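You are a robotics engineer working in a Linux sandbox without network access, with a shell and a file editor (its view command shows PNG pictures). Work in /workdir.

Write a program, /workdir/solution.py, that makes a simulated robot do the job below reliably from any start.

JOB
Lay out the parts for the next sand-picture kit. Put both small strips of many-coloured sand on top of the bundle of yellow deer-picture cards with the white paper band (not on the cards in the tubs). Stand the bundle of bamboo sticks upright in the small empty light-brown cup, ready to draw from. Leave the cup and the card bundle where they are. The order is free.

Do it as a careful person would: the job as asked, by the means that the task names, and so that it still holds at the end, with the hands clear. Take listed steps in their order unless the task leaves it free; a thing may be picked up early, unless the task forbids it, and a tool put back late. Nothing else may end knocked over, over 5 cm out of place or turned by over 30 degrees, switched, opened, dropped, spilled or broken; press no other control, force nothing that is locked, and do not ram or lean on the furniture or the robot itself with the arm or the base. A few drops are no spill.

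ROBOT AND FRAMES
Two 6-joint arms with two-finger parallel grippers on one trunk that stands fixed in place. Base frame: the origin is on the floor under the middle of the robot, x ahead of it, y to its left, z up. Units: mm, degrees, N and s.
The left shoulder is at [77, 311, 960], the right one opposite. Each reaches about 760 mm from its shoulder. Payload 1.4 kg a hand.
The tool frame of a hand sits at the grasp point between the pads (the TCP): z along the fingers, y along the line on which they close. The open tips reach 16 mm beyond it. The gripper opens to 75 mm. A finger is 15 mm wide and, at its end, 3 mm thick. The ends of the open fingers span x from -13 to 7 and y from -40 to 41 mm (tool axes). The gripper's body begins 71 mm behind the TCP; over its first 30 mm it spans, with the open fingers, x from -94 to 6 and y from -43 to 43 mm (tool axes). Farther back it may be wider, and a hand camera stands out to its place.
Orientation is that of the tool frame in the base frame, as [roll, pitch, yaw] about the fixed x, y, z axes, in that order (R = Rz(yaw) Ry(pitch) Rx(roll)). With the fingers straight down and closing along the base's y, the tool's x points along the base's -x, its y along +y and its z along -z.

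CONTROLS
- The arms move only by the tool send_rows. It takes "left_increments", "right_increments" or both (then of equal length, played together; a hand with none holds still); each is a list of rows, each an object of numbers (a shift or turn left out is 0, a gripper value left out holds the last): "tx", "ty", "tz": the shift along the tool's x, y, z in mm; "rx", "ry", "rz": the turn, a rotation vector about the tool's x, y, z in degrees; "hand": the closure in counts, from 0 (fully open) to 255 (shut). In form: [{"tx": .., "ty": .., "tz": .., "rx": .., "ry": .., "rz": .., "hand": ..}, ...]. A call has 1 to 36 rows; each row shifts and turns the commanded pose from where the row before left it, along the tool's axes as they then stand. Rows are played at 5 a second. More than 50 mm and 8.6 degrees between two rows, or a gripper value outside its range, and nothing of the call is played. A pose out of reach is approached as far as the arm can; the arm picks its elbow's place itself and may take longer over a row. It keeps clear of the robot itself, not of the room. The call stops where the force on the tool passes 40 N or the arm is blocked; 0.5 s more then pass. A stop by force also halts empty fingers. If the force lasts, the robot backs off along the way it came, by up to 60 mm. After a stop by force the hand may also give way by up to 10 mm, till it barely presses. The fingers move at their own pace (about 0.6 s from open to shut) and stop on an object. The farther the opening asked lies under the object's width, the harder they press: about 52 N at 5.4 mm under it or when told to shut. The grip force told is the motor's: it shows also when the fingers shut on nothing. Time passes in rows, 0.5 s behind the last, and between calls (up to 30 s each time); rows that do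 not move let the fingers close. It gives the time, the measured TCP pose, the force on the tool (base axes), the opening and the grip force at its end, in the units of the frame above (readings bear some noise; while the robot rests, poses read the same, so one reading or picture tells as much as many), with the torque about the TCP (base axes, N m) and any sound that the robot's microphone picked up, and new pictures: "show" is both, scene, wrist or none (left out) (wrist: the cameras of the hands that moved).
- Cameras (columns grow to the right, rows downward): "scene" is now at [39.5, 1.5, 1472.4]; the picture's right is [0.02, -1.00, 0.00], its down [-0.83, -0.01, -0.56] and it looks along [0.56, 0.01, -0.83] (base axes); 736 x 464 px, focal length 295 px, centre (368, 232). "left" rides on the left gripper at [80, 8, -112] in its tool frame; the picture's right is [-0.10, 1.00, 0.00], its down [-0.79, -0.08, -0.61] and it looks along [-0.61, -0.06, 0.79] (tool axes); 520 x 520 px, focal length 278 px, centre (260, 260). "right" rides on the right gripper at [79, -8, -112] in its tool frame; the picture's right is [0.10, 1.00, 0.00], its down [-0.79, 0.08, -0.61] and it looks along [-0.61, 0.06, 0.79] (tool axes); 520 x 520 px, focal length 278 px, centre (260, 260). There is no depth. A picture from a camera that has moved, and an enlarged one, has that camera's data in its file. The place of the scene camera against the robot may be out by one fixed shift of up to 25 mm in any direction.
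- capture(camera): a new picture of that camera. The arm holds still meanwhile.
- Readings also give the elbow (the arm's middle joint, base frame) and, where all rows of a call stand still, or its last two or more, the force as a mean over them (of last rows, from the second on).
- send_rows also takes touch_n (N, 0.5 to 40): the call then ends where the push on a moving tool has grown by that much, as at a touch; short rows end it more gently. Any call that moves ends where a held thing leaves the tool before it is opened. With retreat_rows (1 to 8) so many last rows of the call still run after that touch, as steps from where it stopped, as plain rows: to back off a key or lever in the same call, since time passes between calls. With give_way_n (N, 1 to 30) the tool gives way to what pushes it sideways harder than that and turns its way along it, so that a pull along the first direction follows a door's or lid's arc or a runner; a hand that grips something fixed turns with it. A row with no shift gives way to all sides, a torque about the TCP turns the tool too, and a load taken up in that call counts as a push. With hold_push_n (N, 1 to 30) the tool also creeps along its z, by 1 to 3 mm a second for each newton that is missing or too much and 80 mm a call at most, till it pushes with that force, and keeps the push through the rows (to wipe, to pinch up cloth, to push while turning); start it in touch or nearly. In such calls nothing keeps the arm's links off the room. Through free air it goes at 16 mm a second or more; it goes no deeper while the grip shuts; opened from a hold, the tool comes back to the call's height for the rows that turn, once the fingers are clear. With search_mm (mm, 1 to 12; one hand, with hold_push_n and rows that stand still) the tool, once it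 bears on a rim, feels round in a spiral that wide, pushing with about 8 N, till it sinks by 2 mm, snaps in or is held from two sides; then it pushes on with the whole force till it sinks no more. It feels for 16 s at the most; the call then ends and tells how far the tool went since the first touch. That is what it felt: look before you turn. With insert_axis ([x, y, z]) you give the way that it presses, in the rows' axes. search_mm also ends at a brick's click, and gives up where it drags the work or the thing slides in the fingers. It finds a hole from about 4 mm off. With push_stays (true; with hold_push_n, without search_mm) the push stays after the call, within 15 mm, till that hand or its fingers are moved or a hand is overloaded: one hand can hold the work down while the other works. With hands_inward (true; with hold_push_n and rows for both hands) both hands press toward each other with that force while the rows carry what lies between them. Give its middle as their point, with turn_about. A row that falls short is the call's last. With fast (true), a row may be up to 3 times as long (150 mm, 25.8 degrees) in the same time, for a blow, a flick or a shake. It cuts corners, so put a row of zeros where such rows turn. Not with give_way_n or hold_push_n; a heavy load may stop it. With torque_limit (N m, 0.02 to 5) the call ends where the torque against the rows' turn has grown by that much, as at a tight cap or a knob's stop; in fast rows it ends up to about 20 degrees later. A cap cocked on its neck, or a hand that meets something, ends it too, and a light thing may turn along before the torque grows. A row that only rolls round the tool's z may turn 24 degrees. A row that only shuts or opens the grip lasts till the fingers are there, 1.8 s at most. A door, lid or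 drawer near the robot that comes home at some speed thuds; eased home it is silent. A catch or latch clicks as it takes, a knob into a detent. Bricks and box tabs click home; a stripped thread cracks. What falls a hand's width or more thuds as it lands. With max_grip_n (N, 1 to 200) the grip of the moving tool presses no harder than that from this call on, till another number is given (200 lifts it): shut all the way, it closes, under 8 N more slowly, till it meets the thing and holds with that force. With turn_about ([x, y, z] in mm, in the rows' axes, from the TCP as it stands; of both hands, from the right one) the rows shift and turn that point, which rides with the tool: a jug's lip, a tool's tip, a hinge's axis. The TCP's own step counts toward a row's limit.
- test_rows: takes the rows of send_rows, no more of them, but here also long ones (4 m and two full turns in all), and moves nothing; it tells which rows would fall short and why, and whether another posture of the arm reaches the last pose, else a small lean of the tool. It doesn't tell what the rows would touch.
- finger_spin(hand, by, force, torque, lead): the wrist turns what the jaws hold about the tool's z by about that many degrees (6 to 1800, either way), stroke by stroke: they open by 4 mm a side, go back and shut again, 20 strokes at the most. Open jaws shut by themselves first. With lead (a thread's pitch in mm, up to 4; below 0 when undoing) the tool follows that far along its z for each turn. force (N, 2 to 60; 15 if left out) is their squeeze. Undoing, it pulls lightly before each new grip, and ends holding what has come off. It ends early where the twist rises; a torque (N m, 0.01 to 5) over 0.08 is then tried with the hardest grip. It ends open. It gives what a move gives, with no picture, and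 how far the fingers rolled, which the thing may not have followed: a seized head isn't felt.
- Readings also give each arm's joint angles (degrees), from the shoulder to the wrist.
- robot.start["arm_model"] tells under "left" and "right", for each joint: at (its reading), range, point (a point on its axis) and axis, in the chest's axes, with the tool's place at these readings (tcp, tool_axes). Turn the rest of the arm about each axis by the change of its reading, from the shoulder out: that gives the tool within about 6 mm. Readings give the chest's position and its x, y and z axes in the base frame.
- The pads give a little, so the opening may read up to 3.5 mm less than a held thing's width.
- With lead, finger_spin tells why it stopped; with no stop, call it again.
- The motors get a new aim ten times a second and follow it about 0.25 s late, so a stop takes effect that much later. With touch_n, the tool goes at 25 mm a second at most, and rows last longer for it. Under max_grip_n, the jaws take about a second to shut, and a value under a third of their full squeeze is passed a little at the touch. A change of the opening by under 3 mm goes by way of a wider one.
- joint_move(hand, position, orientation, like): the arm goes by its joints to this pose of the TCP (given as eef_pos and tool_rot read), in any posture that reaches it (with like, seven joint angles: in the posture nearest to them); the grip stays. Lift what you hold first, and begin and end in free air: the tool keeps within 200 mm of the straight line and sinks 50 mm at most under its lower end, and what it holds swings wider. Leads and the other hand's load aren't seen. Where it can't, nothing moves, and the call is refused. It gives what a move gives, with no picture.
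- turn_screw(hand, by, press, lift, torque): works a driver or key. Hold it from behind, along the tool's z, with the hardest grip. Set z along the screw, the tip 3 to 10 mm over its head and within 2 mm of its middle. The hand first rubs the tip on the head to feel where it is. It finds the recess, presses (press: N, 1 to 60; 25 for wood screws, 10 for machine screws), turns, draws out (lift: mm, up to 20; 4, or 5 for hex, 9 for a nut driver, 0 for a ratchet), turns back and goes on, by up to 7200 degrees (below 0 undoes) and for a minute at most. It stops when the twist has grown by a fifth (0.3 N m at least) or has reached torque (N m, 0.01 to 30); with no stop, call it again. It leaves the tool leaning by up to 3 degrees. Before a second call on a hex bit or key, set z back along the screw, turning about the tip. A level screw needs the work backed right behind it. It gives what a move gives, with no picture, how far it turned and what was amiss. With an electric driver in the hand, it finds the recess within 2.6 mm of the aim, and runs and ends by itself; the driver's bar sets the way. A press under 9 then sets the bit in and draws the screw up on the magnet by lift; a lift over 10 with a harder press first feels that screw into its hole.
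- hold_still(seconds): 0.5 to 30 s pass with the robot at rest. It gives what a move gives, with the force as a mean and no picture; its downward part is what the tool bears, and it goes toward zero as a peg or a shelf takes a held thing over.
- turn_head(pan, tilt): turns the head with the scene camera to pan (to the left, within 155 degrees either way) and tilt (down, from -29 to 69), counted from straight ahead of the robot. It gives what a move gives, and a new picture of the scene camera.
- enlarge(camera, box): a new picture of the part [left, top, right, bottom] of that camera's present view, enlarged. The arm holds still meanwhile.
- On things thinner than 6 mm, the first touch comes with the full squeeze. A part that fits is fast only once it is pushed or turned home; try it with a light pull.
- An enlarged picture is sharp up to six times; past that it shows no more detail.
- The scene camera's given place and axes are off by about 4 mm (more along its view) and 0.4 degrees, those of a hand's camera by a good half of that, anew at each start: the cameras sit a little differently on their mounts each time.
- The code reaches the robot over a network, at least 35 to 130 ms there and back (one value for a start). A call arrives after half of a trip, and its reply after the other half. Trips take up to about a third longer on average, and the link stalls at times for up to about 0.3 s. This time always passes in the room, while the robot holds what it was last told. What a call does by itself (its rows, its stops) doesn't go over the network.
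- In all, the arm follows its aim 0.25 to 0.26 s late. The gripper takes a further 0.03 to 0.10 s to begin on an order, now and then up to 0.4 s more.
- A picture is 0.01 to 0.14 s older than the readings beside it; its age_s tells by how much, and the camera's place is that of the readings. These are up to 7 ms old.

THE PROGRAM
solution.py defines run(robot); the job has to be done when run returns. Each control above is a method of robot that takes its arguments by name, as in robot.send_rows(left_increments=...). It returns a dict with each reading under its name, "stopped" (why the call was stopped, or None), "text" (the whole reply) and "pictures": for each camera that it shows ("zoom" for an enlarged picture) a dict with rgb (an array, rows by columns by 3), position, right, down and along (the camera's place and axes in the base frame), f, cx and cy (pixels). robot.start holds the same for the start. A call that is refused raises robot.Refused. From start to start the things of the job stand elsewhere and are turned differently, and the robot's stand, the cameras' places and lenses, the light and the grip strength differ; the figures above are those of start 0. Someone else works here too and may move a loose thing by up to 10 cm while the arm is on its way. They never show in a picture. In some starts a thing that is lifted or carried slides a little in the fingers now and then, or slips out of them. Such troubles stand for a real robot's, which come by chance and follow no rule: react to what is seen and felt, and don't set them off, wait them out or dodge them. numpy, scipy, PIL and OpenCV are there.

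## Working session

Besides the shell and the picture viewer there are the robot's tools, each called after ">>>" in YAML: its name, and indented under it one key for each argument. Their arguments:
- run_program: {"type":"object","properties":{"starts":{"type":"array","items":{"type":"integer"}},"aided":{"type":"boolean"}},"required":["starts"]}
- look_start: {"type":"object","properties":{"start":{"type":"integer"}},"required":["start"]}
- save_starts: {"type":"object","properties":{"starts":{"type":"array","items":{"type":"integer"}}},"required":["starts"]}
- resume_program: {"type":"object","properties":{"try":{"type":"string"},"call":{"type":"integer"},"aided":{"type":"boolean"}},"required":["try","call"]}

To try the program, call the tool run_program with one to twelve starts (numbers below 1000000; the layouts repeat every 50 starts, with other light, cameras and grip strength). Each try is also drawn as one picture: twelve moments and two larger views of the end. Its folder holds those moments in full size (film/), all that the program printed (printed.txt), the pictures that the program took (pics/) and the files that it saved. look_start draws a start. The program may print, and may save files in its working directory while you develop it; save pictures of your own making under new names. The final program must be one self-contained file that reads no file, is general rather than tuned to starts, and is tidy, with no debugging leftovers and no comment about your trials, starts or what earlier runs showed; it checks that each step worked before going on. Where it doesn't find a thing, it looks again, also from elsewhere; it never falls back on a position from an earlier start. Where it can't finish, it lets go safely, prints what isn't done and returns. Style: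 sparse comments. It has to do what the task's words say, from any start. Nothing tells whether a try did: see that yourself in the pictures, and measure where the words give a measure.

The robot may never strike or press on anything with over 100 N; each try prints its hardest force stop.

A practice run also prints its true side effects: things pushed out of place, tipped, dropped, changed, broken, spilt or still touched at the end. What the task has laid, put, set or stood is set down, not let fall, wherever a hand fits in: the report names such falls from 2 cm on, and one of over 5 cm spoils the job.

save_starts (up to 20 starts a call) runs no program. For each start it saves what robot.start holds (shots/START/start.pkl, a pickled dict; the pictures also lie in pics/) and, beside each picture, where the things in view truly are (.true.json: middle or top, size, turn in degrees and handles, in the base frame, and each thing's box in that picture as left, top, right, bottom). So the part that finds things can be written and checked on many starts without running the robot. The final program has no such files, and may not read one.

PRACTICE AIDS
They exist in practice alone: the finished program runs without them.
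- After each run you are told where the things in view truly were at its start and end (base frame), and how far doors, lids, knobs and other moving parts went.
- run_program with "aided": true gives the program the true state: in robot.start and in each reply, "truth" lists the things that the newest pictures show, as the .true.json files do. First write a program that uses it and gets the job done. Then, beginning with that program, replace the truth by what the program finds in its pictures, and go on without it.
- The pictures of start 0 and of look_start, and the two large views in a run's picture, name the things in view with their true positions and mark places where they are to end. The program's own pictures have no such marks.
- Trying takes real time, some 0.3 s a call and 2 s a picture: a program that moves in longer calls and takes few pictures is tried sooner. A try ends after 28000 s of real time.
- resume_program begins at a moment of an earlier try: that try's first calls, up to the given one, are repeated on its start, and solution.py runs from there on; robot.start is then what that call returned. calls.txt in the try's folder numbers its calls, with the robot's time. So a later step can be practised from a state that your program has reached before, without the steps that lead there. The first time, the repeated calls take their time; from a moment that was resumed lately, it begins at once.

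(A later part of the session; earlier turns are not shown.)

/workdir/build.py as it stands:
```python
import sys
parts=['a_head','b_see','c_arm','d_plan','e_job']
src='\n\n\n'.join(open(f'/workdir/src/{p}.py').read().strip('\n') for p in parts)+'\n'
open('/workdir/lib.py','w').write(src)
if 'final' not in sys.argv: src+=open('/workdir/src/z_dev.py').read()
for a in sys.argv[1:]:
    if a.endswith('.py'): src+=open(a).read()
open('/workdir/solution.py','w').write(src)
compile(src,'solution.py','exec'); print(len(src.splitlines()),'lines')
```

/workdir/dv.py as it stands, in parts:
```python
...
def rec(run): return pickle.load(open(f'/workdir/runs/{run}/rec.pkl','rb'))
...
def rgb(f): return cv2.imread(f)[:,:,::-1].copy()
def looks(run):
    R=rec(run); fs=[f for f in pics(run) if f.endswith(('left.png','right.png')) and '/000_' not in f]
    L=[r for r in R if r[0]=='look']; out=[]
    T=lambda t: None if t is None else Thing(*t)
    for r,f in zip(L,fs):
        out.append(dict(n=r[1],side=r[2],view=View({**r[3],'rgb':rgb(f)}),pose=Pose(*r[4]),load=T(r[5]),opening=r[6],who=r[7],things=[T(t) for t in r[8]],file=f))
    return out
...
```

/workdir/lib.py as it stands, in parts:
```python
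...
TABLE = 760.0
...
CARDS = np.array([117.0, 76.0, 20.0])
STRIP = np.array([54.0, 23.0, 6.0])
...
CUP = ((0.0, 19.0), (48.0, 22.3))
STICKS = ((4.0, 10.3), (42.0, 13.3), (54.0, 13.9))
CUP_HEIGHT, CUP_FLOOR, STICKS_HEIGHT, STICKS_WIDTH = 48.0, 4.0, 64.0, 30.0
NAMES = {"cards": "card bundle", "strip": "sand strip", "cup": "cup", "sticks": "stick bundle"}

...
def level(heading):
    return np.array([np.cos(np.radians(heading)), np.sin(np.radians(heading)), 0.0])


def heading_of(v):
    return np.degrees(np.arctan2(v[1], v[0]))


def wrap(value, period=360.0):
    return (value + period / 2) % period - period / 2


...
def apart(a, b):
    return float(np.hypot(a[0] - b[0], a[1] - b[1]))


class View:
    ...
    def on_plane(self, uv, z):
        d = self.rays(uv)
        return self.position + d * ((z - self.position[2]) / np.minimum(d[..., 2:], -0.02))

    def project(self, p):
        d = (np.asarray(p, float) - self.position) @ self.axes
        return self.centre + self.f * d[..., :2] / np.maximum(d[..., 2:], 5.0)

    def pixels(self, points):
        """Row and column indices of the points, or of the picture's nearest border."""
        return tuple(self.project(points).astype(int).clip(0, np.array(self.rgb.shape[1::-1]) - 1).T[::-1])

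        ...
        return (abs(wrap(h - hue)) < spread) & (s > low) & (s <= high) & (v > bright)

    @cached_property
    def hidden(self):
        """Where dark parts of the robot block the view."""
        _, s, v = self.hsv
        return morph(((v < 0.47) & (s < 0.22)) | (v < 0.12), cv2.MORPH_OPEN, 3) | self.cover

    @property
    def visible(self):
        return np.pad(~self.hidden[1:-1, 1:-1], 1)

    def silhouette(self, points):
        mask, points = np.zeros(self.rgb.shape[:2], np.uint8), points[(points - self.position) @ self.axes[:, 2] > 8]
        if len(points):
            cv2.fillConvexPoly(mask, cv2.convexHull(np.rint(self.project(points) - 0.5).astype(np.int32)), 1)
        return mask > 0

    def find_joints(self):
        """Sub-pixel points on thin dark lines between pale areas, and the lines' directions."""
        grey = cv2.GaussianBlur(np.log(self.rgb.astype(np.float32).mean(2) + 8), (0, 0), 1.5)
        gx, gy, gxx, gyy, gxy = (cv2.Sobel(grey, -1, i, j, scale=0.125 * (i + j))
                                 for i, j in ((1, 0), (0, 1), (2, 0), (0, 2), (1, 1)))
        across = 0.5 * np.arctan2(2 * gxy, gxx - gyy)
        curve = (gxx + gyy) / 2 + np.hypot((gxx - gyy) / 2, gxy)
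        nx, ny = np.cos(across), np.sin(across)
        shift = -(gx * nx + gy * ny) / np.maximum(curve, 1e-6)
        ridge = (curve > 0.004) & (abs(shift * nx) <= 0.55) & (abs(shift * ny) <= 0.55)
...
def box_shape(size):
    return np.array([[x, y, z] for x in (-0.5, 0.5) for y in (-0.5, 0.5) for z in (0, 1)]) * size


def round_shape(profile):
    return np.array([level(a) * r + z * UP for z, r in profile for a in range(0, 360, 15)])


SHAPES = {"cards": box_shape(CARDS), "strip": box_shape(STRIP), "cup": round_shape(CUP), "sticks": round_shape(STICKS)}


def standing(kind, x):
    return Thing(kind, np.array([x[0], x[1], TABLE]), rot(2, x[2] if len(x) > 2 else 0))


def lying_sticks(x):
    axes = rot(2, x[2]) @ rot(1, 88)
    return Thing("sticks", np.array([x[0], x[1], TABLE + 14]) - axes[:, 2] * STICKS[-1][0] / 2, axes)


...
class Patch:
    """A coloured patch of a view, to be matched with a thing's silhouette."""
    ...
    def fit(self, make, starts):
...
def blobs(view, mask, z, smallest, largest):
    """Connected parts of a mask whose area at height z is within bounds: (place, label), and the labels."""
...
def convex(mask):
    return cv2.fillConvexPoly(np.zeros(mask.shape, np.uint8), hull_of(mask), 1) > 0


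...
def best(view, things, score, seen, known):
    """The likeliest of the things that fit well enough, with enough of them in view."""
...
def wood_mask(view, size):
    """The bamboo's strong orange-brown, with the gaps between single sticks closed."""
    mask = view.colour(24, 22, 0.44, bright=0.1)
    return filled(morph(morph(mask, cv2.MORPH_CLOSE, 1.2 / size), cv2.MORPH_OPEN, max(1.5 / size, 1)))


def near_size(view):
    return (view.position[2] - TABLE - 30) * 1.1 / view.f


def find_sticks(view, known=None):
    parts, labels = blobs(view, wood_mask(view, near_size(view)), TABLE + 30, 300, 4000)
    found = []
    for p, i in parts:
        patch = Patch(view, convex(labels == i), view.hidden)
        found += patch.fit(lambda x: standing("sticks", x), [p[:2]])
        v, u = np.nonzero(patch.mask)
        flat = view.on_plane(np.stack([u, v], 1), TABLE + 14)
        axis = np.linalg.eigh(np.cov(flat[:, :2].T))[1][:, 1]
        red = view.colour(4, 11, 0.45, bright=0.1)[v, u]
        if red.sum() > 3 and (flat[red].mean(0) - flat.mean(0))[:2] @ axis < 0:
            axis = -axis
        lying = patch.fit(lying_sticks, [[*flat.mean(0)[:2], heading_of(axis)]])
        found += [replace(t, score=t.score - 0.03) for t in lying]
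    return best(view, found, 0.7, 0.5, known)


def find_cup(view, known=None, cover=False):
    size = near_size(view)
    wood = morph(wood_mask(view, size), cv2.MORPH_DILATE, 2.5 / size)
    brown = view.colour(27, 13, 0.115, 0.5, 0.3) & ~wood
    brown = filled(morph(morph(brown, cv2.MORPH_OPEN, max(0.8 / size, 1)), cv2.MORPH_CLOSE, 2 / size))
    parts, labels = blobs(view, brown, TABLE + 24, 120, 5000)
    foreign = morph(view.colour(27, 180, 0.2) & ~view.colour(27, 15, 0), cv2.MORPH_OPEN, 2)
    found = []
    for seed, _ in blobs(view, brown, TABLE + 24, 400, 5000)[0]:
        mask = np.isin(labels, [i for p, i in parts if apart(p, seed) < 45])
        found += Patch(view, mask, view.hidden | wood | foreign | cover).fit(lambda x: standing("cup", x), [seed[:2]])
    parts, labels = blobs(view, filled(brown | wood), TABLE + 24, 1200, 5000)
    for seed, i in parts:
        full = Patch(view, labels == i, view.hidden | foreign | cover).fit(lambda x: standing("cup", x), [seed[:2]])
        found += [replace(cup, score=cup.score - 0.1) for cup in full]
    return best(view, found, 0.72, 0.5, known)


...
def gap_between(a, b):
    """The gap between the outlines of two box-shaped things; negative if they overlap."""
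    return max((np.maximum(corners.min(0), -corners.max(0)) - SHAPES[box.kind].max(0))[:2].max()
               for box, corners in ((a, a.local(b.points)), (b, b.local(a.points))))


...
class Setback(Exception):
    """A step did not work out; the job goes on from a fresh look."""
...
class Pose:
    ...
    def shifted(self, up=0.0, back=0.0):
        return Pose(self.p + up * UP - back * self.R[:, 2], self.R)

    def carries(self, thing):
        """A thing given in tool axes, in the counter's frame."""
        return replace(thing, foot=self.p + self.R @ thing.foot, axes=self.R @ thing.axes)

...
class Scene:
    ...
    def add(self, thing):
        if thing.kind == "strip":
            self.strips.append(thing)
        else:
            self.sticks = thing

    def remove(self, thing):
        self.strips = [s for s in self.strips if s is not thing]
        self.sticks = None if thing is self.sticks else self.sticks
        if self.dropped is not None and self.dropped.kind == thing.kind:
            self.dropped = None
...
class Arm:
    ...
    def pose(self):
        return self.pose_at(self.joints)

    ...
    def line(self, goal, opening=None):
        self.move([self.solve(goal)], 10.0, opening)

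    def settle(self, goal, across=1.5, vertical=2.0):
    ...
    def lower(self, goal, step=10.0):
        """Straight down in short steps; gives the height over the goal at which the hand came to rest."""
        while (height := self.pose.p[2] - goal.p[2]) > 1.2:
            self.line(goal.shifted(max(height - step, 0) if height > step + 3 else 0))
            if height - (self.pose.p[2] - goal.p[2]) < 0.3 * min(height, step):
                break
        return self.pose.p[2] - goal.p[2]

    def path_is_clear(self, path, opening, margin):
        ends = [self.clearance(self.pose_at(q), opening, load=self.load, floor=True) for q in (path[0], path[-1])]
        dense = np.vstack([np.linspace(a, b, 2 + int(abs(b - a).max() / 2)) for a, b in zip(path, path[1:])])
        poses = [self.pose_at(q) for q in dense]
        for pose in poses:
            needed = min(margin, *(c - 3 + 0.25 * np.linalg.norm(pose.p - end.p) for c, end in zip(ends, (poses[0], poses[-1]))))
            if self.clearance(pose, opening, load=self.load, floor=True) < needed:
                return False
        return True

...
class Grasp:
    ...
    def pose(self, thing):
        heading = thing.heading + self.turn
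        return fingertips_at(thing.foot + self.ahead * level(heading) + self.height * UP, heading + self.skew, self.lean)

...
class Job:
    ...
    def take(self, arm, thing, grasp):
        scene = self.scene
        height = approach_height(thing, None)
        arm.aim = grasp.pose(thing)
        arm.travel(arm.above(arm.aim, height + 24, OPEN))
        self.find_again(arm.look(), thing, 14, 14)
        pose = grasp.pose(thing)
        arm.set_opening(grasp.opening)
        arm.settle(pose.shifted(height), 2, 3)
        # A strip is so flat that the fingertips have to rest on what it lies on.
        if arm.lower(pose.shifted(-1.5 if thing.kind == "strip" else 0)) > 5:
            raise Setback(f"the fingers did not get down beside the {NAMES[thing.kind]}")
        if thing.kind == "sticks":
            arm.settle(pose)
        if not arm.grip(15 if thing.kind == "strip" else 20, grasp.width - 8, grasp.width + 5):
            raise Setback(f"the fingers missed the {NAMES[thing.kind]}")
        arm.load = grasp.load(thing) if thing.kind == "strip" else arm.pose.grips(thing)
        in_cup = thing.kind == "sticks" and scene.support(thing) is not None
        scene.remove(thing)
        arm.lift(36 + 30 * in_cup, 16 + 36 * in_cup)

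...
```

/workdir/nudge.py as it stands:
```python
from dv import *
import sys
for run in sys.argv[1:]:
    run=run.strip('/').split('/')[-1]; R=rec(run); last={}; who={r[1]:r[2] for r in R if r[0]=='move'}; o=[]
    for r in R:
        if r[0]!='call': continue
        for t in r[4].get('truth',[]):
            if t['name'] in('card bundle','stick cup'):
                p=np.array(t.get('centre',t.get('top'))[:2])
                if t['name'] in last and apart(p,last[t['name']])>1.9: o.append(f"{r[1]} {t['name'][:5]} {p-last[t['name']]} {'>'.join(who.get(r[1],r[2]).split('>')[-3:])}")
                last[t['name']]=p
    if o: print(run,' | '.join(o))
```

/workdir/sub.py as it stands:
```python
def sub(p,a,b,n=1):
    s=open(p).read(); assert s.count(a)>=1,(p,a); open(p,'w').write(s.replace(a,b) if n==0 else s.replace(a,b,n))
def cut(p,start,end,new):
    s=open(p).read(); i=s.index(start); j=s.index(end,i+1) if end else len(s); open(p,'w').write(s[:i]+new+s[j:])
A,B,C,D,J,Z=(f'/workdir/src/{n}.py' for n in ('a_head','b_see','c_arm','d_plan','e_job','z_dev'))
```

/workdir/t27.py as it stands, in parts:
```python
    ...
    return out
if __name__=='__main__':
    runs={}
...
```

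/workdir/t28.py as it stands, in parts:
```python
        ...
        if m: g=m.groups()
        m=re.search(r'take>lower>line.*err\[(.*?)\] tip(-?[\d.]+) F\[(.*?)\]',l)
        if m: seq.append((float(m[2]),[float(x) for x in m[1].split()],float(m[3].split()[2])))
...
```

```bash
cd /workdir; python3 - <<'E'
from sub import *
sub(C,'''    def path_is_clear(''','''    def touch_down(self):
        """Straight down from where the hand is, till the fingertips rest on something."""
        for _ in range(4):
            before = self.pose
            self.line(before.shifted(-4.5))
            if before.p[2] - self.pose.p[2] < 1.2:
                break

    def path_is_clear(''')
sub(J,'''        # A strip is so flat that the fingertips have to rest on what it lies on.
        if arm.lower(pose.shifted(-1.5 if thing.kind == "strip" else 0)) > 5:
            raise Setback(f"the fingers did not get down beside the {NAMES[thing.kind]}")
        if thing.kind == "sticks":
            arm.settle(pose)
''','''        if thing.kind == "strip":
            # A strip is so flat that the fingertips have to rest on what it lies on.
            arm.lower(pose.shifted(4))
            arm.touch_down()
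        elif arm.lower(pose) < 7:
            arm.settle(pose)
        if arm.pose.p[2] - pose.p[2] > 3.5:
            raise Setback(f"the fingers did not get down beside the {NAMES[thing.kind]}")
''')
E
python3 build.py; sed -i 's/take>lower>line/take>(?:lower|touch_down)>line/; s/if .lowered to. in l and seq/if "grip " in l and seq/' t28.py; cat t28.py | head -12
```

```text
1527 lines
import re,glob,sys
for run in sorted(sum((glob.glob(f'runs/{p}_start*') for p in sys.argv[1:]),[])):
    L=open(run+'/log.txt').read().splitlines(); seq=[]; g=None
    for l in L:
        m=re.search(r"plan \d+ slots \('(\w+)', Grasp.*width=(?:np.float64\()?([\d.]+).*lean=(-?\d+)",l)
        if m: g=m.groups()
        m=re.search(r'take>(?:lower|touch_down)>line.*err\[(.*?)\] tip(-?[\d.]+) F\[(.*?)\]',l)
        if m: seq.append((float(m[2]),[float(x) for x in m[1].split()],float(m[3].split()[2])))
        if "grip " in l and seq:
            if g[1]!='30.0': print(run[5:],g[0][0],g[1],'lean',g[2],' '.join(f'{s[0]:.1f}' for s in seq),'| lat %.1f %.1f'%tuple(seq[-1][1][:2]),'Fz',seq[-1][2])
            seq=[]
```

>>> run_program:
  starts: [56,67,68,72,120,114]
  aided: true

```text
start 56: the program ran to its end; ended at 150 s after 90 calls; force stops 0; side effects: none; picture: runs/021_start56/film.png
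truly, at the start (base frame, mm): sand strip middle [534.0, 130.0, 763.0], turned 41.0 degrees; card bundle middle [374.0, 63.0, 770.0], turned -100.0 degrees; sand strip middle [634.0, 51.0, 763.0], turned 21.0 degrees; stick bundle middle [362.0, -209.0, 792.0], turned 149.0 degrees; stick cup top [362.0, -112.0, 764.0], turned 108.0 degrees; stick cup middle [362.0, -112.0, 784.0], turned 108.0 degrees; green mat middle [548.0, 436.0, 761.0]; small usb plug middle [396.0, 727.0, 763.0], turned -30.0 degrees
truly, at the end (base frame, mm): sand strip middle [378.0, 92.0, 783.0], turned -10.0 degrees; card bundle middle [374.0, 63.0, 770.0], turned -100.0 degrees; sand strip middle [374.0, 47.0, 783.0], turned -10.0 degrees; stick bundle middle [362.0, -112.0, 796.0], turned 164.0 degrees; stick cup top [362.0, -112.0, 764.0], turned 108.0 degrees

start 67: the program ran to its end; ended at 147 s after 97 calls; force stops 0; side effects: none; picture: runs/021_start67/film.png
truly, at the start (base frame, mm): sand strip middle [625.0, 285.0, 763.0], turned 75.0 degrees; card bundle middle [399.0, 257.0, 770.0], turned 174.0 degrees; sand strip middle [674.0, 2.0, 763.0], turned -35.0 degrees; stick bundle middle [451.0, -321.0, 792.0], turned 30.0 degrees; stick cup top [509.0, -111.0, 764.0], turned -170.0 degrees; stick cup middle [509.0, -111.0, 784.0], turned -170.0 degrees
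truly, at the end (base frame, mm): sand strip middle [421.0, 256.0, 783.0], turned 85.0 degrees; card bundle middle [399.0, 257.0, 770.0], turned 174.0 degrees; sand strip middle [372.0, 256.0, 783.0], turned -81.0 degrees; stick bundle middle [508.0, -112.0, 796.0], turned 60.0 degrees; stick cup top [509.0, -111.0, 764.0], turned -170.0 degrees
truly, parts that move: top stock drawer slides from 0 (shut) to 475 (open) mm: 0 at the start, 0 to 0 on the way, 0 at the end; second stock drawer slides from 0 (shut) to 475 (open) mm: 0 at the start, 0 to 0 on the way, 0 at the end

start 68: the program ran to its end; ended at 142 s after 95 calls; force stops 0; side effects: none; picture: runs/021_start68/film.png
truly, at the start (base frame, mm): sand strip middle [504.0, 37.0, 763.0], turned 5.0 degrees; card bundle middle [390.0, 90.0, 770.0], turned 107.0 degrees; sand strip middle [548.0, -107.0, 763.0], turned 18.0 degrees; stick bundle middle [392.0, -257.0, 792.0], turned 45.0 degrees; stick cup top [419.0, -157.0, 764.0], turned -76.0 degrees; stick cup middle [419.0, -157.0, 784.0], turned -76.0 degrees; green mat middle [548.0, 436.0, 761.0]; small usb plug middle [396.0, 727.0, 763.0], turned -30.0 degrees
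truly, at the end (base frame, mm): sand strip middle [381.0, 118.0, 783.0], turned 18.0 degrees; card bundle middle [390.0, 90.0, 770.0], turned 107.0 degrees; sand strip middle [390.0, 74.0, 783.0], turned 16.0 degrees; stick bundle middle [418.0, -157.0, 796.0], turned 60.0 degrees; stick cup top [419.0, -157.0, 764.0], turned -76.0 degrees

start 72: the program ran to its end; ended at 145 s after 91 calls; force stops 0; side effects: none; picture: runs/021_start72/film.png
truly, at the start (base frame, mm): sand strip middle [622.0, 98.0, 763.0], turned 120.0 degrees; card bundle middle [381.0, -60.0, 770.0], turned -96.0 degrees; sand strip middle [654.0, 6.0, 763.0], turned -89.0 degrees; stick bundle middle [357.0, -450.0, 792.0], turned 94.0 degrees; stick cup top [389.0, -203.0, 764.0], turned 164.0 degrees; stick cup middle [389.0, -203.0, 784.0], turned 164.0 degrees; green mat middle [548.0, 436.0, 761.0]; small usb plug middle [396.0, 727.0, 763.0], turned -30.0 degrees
truly, at the end (base frame, mm): sand strip middle [385.0, -54.0, 783.0], turned 174.0 degrees; card bundle middle [381.0, -60.0, 770.0], turned -96.0 degrees; sand strip middle [377.0, -99.0, 783.0], turned 175.0 degrees; stick bundle middle [385.0, -205.0, 796.0], turned 139.0 degrees; stick cup top [388.0, -203.0, 764.0], turned 164.0 degrees

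start 120: the program ran to its end; ended at 148 s after 97 calls; force stops 0; side effects: none; picture: runs/021_start120/film.png
truly, at the start (base frame, mm): sand strip middle [684.0, 34.0, 763.0], turned 149.0 degrees; card bundle middle [344.0, -80.0, 770.0], turned 104.0 degrees; sand strip middle [515.0, -178.0, 763.0], turned -23.0 degrees; stick bundle middle [482.0, -323.0, 792.0], turned 148.0 degrees; stick cup top [443.0, -246.0, 764.0], turned 67.0 degrees; stick cup middle [443.0, -246.0, 784.0], turned 67.0 degrees; green mat middle [598.0, 436.0, 761.0]; top stock drawer middle [490.0, -170.0, 614.0], slid to 0.0 (shut 0.0, open 475.0); small usb plug middle [446.0, 727.0, 763.0], turned -30.0 degrees
truly, at the end (base frame, mm): sand strip middle [341.0, -57.0, 783.0], turned 59.0 degrees; card bundle middle [344.0, -80.0, 770.0], turned 104.0 degrees; sand strip middle [351.0, -107.0, 783.0], turned 14.0 degrees; stick bundle middle [441.0, -247.0, 796.0], turned 163.0 degrees; stick cup top [443.0, -246.0, 764.0], turned 67.0 degrees
truly, parts that move: top stock drawer slides from 0 (shut) to 475 (open) mm: 0 at the start, 0 to 0 on the way, 0 at the end; second stock drawer slides from 0 (shut) to 475 (open) mm: 0 at the start, 0 to 0 on the way, 0 at the end

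start 114: the program ran to its end; ended at 149 s after 97 calls; force stops 0; side effects: none; picture: runs/021_start114/film.png
truly, at the start (base frame, mm): sand strip middle [641.0, 153.0, 763.0], turned 154.0 degrees; card bundle middle [389.0, -31.0, 770.0], turned -116.0 degrees; sand strip middle [647.0, 61.0, 763.0], turned -74.0 degrees; stick bundle middle [423.0, -409.0, 792.0], turned 71.0 degrees; stick cup top [459.0, -266.0, 764.0], turned 160.0 degrees; stick cup middle [459.0, -266.0, 784.0], turned 160.0 degrees; green mat middle [598.0, 436.0, 761.0]; top stock drawer middle [490.0, -170.0, 614.0], slid to 0.0 (shut 0.0, open 475.0); small usb plug middle [446.0, 727.0, 763.0], turned -30.0 degrees
truly, at the end (base frame, mm): sand strip middle [379.0, -42.0, 783.0], turned 154.0 degrees; card bundle middle [389.0, -31.0, 770.0], turned -116.0 degrees; sand strip middle [402.0, -8.0, 783.0], turned -26.0 degrees; stick bundle middle [457.0, -265.0, 796.0], turned 86.0 degrees; stick cup top [459.0, -266.0, 764.0], turned 160.0 degrees
truly, parts that move: top stock drawer slides from 0 (shut) to 475 (open) mm: 0 at the start, 0 to 0 on the way, 0 at the end; second stock drawer slides from 0 (shut) to 475 (open) mm: 0 at the start, 0 to 0 on the way, 0 at the end
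```

```bash
cd /workdir; python3 t28.py 021 | sort -k5 -n; python3 t29.py 021; python3 nudge.py runs/021*
```

```text
021_start120 r 23.0 lean 8 5.2 1.0 -0.5 -0.6 | lat -0.1 0.1 Fz 4.6
021_start56 l 23.0 lean 8 4.9 0.0 -0.5 | lat -0.3 -0.3 Fz 4.6
021_start68 l 23.0 lean 15 4.4 1.3 0.8 | lat -0.4 -0.5 Fz 3.3
021_start68 r 23.0 lean 15 10.1 9.7 8.0 6.2 0.8 -0.0 | lat -0.0 -0.2 Fz 3.1
021_start67 l 54.0 lean 21 1.0 -0.3 -0.1 | lat 0.2 0.2 Fz 2.9
021_start114 l 23.0 lean 32 5.7 1.8 0.3 0.5 | lat 0.0 -0.2 Fz 2.8
021_start72 l 23.0 lean 40 0.5 -0.6 | lat 0.1 1.0 Fz 3.0
021_start114 l 23.0 lean 48 2.9 1.0 0.7 | lat -0.1 -0.1 Fz 3.4
021_start120 l 23.0 lean 48 8.1 6.1 7.7 1.9 1.0 | lat 0.8 0.3 Fz 2.1
021_start56 r 23.0 lean 48 3.2 2.9 | lat 0.5 -0.2 Fz 1.4
021_start67 l 23.0 lean 48 4.4 1.0 0.7 | lat 1.0 -0.1 Fz 1.7
021_start72 l 54.0 lean 48 7.5 4.4 0.4 -0.6 | lat 0.3 -0.2 Fz 0.8
sticks 6 median [ 0.6  0.8 -0.1] sd [0.8 0.4 0.6]
strip 12 median [ 0.7 -0.9  0.6] sd [2.6 1.6 3. ]
   ('021_start56', 77, 'strip', array([ 2.1, -3.3,  2.5]), 5)
   ('021_start67', 84, 'strip', array([-0.5, -2.6,  6.6]), 5)
   ('021_start72', 53, 'strip', array([-5.4, -1. ,  8.4]), 3)
   ('021_start72', 79, 'strip', array([1.7, 2. , 2.7]), 5)
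```

```bash
cd /workdir; python3 - <<'E'
from dv import *
L=looks('021_start72'); ims=[]
for i,l in enumerate(L): print(i,l['n'],l['side'],l['who'][-30:],l['load'] is not None)
for l in [x for x in L if 38<x['n']<56][-2:]:
    v=l['view']; im=cv2.resize(v.rgb,None,fx=3,fy=3,interpolation=cv2.INTER_CUBIC)
    T=[t for t in l['things'] if t.kind=='strip']+([l['pose'].carries(l['load'])] if l['load'] else [])
    for t in T:
        for p in v.project(t.points): cv2.circle(im,tuple((p*3).astype(int)),3,(255,0,255),-1)
    ims.append(im[400:1100,400:1150])
cv2.imwrite('v/m.png',np.hstack(ims)[:,:,::-1])
E
grep -v "truth stick" runs/021_start72/log.txt | awk '/^ ?3[7-9] /{f=1} f{print} /^ 5[7-9] /{exit}' | cut -c1-200
```

```text
0 9 right work>bring>look_at False
1 11 right work>bring>take False
2 21 right work>bring>put>check_goal True
3 39 left work>bring>look_at False
4 41 left work>bring>take False
5 53 left work>bring>put>check_goal True
6 68 left work>bring>look_at False
7 70 left work>bring>take False
8 79 left work>bring>put>check_goal True
 38 t66 l bring>look_at>travel                     via0 p[583.3  35.2 883.9] err[ 1.3 -3.4  1. ] tip107.3 F[ 6.4 -4.8  1.7] o75.2
      truth sand strip [622.0, 98.0, 763.0] 120.0 0
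      truth card bundle [381.0, -60.0, 770.0] -96.0 0
      truth sand strip [654.0, 6.0, 763.0] -89.0 0
 39 look#3 o75.2 aligned=True off[-0.5 -0.5 -0.4 -2.2  0.9  0.9  7.8 12.2 -4.2] p[581.1  29.8 889.9] shift[-0.9  4.   0.1] n1 0.2s
     find_strips ['strip [638.5 101.1 760. ] h120 z[  0.   0. 100.] sc1.00 seen1.00', 'strip [669.7   9.7 760. ] h-88 z[  0.   0. 100.] sc1.00 seen1.00']
     plan 850 slots ('left', Grasp(cost=10.760330578512395, width=np.float64(54.0), spare=20, turn=90, lean=48, ahead=0, height=0.5, skew=-14)) 0.3s
 40 t68 l bring>take>travel                        via0 p[661.7   8.8 819. ] err[ 1.  -2.7  5.7] tip44.3 F[ 4.  -2.8  0.6] o75.2
      truth sand strip [622.0, 98.0, 763.0] 120.0 0
      truth card bundle [381.0, -60.0, 770.0] -96.0 0
      truth sand strip [654.0, 6.0, 763.0] -89.0 0
 41 look#4 o75.2 aligned=True off[-0.5  0.1 -0.6 -2.6  0.9  1.1  6.2 12.9 -2.4] p[661.   10.  816.1] shift[-0.9  4.   0.1] n1 0.2s
     find_strips ['strip [668.    9.2 760. ] h-87 z[  0.   0. 100.] sc0.98 seen1.00']
 43 t72 l bring>take>settle>line                   via0 p[655.3  11.3 786.6] err[-3.7  0.4 -2.7] tip11.7 F[-13.2   8.4   2.5] o75.2
 44 t72 l bring>take>settle>line                   via0 p[658.   12.  789.1] err[-1.   1.1 -0.2] tip14.3 F[-5.6  2.9  2. ] o75.2
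 45 t74 l bring>take>lower>line                    via0 p[657.4  11.  782.3] err[-1.6  0.1  3. ] tip7.5 F[ 3.1 -1.3  1.2] o75.2
 46 t75 l bring>take>lower>line                    via0 p[658.1  10.1 779.2] err[-0.9 -0.8 -0.1] tip4.4 F[-13.6   7.7   2.3] o75.2
     lowered to -0.1
 47 t76 l bring>take>touch_down>line               via0 p[657.8  10.6 775.3] err[-0.4  0.5  0.6] tip0.4 F[-10.8   7.3   1.6] o75.2
 48 t76 l bring>take>touch_down>line               via0 p[658.   10.4 774.2] err[ 0.3 -0.2  3.4] tip-0.6 F[-3.6  1.8  0.8] o75.2
    grip True o51.1
 51 t82 l bring>take>lift                          via1 p[658.1  11.2 806.8] err[-2.   1.6 -3.4] tip32.0 F[ 0.7 -0.4 -2.8] o51.1
 52 t86 l bring>put>travel                         via2 p[394.1 -71.3 829.3] err[-0.8  1.2  1. ] tip54.5 F[ 0.  -0.4  2.7] o51.1
      truth sand strip [622.0, 98.0, 763.0] 120.0 0
      truth card bundle [381.0, -60.0, 770.0] -96.0 0
      truth sand strip [377.0, -95.0, 817.0] 175.0 3
 53 look#5 o51.1 aligned=True off[-0.4 -0.2 -0.2 -3.2  0.5  1.   6.3 13.7 -1.3] p[395.5 -70.  831.1] shift[-0.9  4.   0.1] n1 0.2s
     find_cards cards [397.1 -55.7 760. ] h85 z[  0.   0. 100.] sc1.01 seen0.64 0.2s
 54 t88 l bring>put>settle>line                    via0 p[394.5 -73.9 809. ] err[-0.9  0.6 -0.3] tip34.2 F[ 0.2 -0.9  1.8] o51.1
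 55 t90 l bring>put>lower>line                     via0 p[394.3 -72.5 797.8] err[-1.   2.  -1.2] tip23.0 F[-3.5  2.9  2.8] o51.1
 56 t90 l bring>put>lower>line                     via0 p[394.8 -74.9 796.5] err[-0.5 -0.5  2.3] tip21.8 F[-1.8  1.9  2.4] o51.1
 57 t91 l bring>put>lower>line                     via0 p[394.6 -75.2 796.4] err[-0.7 -0.7  2.1] tip21.7 F[-1.8  1.8  1.2] o51.1
```

View /workdir/v/m.png

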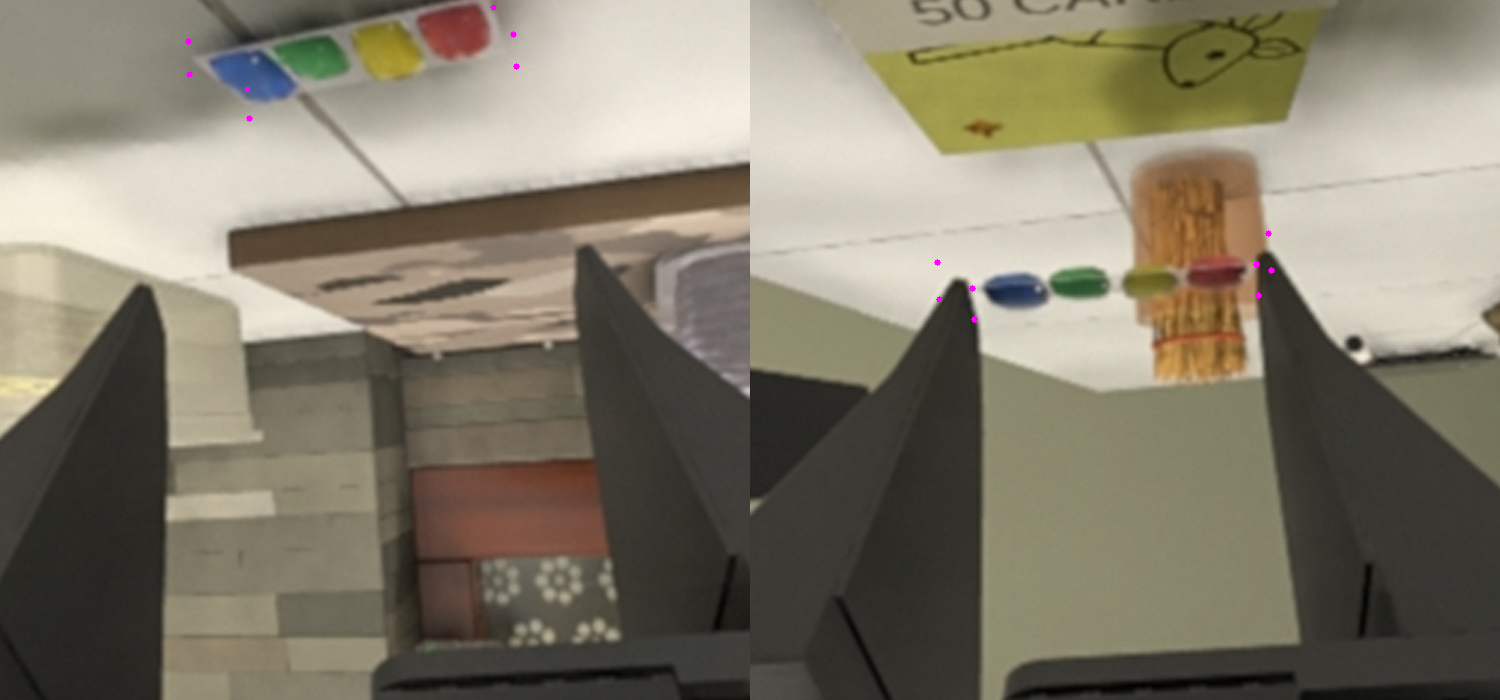

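```bash
cd /workdir; python3 - <<'E'
from sub import *
sub(C,'''        for _ in range(4):
            before = self.pose
            self.line(before.shifted(-4.5))
            if before.p[2] - self.pose.p[2] < 1.2:
                break
''','''        self.line(self.pose.shifted(-5))
        for _ in range(3):
            before = self.pose
            self.line(before.shifted(-7.5))
            if before.p[2] - self.pose.p[2] < 2:
                break
''')
E
python3 build.py; cat > t30.py <<'E'
from dv import *
import sys
def lying_cases():
    for run in ['019_start2','019_start3','019_start10','019_start12','019_start16','019_start24']+sys.argv[1:]:
        R=rec(run); calls={r[1]:r[4] for r in R if r[0]=='call'}
        for l in looks(run):
            t=[t for t in calls[l['n']].get('truth',[]) if t['name']=='stick bundle']
            s=[x for x in l['things'] if x.kind=='sticks']
            if t and t[0]['tilt']>60 and l['load'] is None and s and apart(s[0].foot,l['pose'].p)<120: yield run,l,t[0],s[0]
if __name__=='__main__':
    ims=[]
    for run,l,t,s in list(lying_cases())[:24]:
        v=l['view']; f=find_sticks(v,s); m=wood_mask(v,near_size(v)); im=v.rgb.copy()
        im=cv2.resize(im,None,fx=2,fy=2,interpolation=cv2.INTER_CUBIC)
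        cs=cv2.findContours(cv2.resize(m.astype(np.uint8),None,fx=2,fy=2,interpolation=0),0,1)[0]; cv2.drawContours(im,cs,-1,(0,255,0),1)
        if f is not None: cv2.polylines(im,[cv2.convexHull((v.project(f.points)*2).astype(np.int32))],True,(255,0,255),1); cv2.circle(im,tuple((v.project(f.foot)*2).astype(int)),3,(0,0,255),-1)
        c=(v.project(s.middle)*2).astype(int).clip(150,890); im=np.ascontiguousarray(im[c[1]-150:c[1]+150,c[0]-150:c[0]+150])
        cv2.putText(im,f"{run[4:]} {l['n']} {f and round(f.score,2)}",(2,12),0,0.45,(255,0,0)); ims.append(im)
    while len(ims)%6: ims.append(0*ims[0])
    cv2.imwrite('v/m.png',np.vstack([np.hstack(ims[i:i+6]) for i in range(0,len(ims),6)])[:,:,::-1])
E
python3 t30.py
```

```text
1528 lines
```

View /workdir/v/m.png

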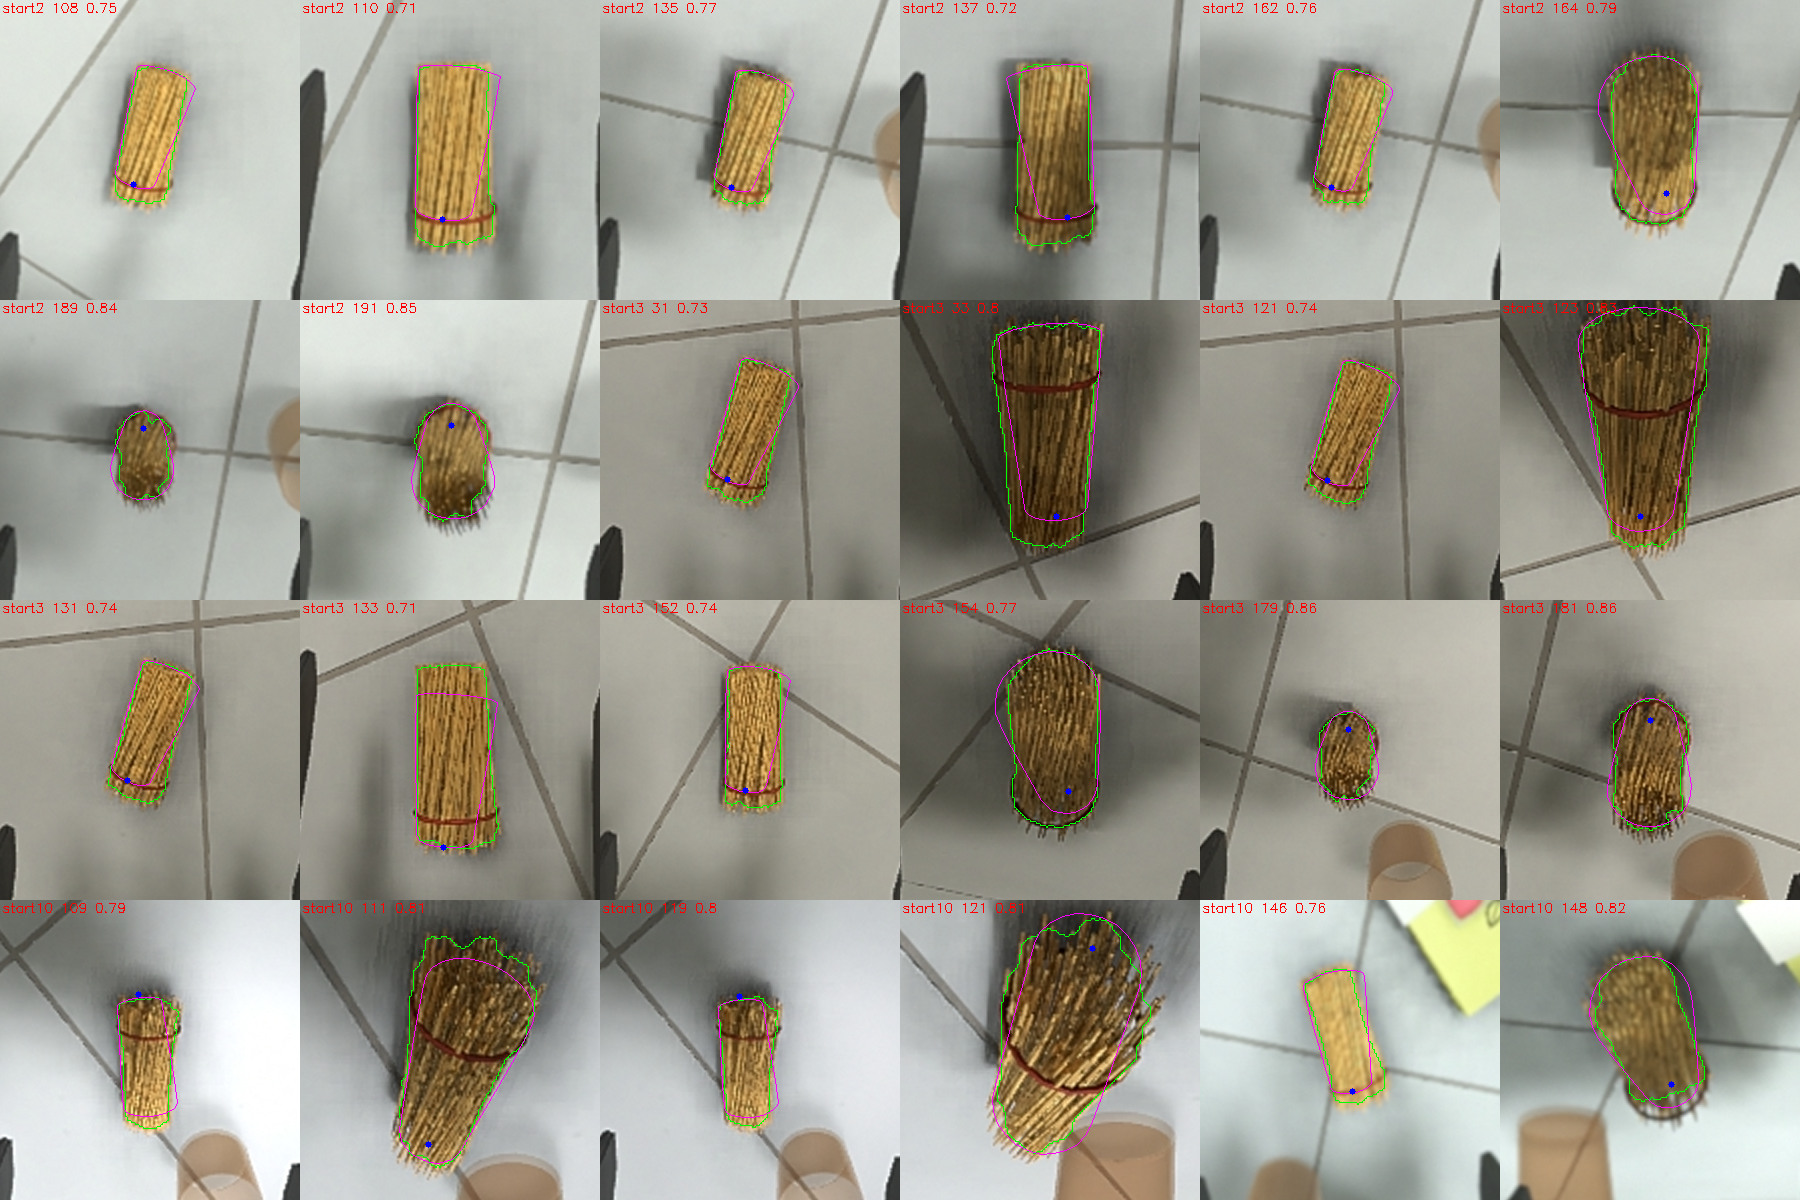

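```bash
cd /workdir; python3 - <<'E'
from sub import *
sub(A,'''STICKS = ((4.0, 10.3), (42.0, 13.3), (54.0, 13.9))
''','''STICKS = ((4.0, 10.3), (42.0, 13.3), (54.0, 13.9))
LYING_STICKS = ((1.0, 11.2), (50.0, 14.0), (60.0, 14.0))
''')
sub(B,'''    @property
    def middle(self):
        return self.foot + self.axes[:, 2] * SHAPES[self.kind][:, 2].max() / 2

    @property
    def points(self):
        return self.foot + SHAPES[self.kind] @ self.axes.T
''','''    @property
    def shape(self):
        return SHAPES["lying" if self.kind == "sticks" and not self.upright else self.kind]

    @property
    def middle(self):
        return self.foot + self.axes[:, 2] * self.shape[:, 2].max() / 2

    @property
    def points(self):
        return self.foot + self.shape @ self.axes.T
''')
sub(B,'''SHAPES = {"cards": box_shape(CARDS), "strip": box_shape(STRIP), "cup": round_shape(CUP), "sticks": round_shape(STICKS)}
''','''SHAPES = {"cards": box_shape(CARDS), "strip": box_shape(STRIP), "cup": round_shape(CUP),
          "sticks": round_shape(STICKS), "lying": round_shape(LYING_STICKS)}
''')
sub(B,"axes[:, 2] * STICKS[-1][0] / 2, axes)","axes[:, 2] * LYING_STICKS[-1][0] / 2, axes)")
sub(B,"SHAPES[box.kind].max(0)","box.shape.max(0)")
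cut(B,"def find_sticks(","def find_cup(",'''def band_redness(view, sticks):
    """How far the hue dips where a lying bundle has its red band, near its top."""
    rings = [[[*level(a)[:2] * 14, z] for a in range(140, 221, 10)] for z in np.arange(40.0, 58.0)]
    hue = wrap(view.hsv[0][view.pixels(sticks.foot + np.array(rings) @ sticks.axes.T)]).mean(0)
    return np.median(hue) - hue.min()


def find_sticks(view, known=None):
    parts, labels = blobs(view, wood_mask(view, near_size(view)), TABLE + 30, 300, 4000)
    found = []
    for p, i in parts:
        patch = Patch(view, convex(labels == i), view.hidden)
        found += patch.fit(lambda x: standing("sticks", x), [p[:2]])
        flat = view.on_plane(np.argwhere(patch.mask)[:, ::-1], TABLE + 14)[:, :2]
        heading = heading_of(np.linalg.eigh(np.cov(flat.T))[1][:, 1])
        if lying := patch.fit(lying_sticks, [[*flat.mean(0), heading], [*flat.mean(0), heading + 180]]):
            lying = max(lying, key=lambda t: t.score + band_redness(view, t) / 60)
            found.append(replace(lying, score=lying.score - 0.03))
    return best(view, found, 0.7, 0.5, known)


''')
E
python3 build.py; sed -i "s/t\[0\]\['tilt'\]>60 and/60<t[0]['tilt']<120 and/; s/\[:24\]/[::2][:24]/" t30.py; python3 t30.py
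```

```text
1538 lines
```

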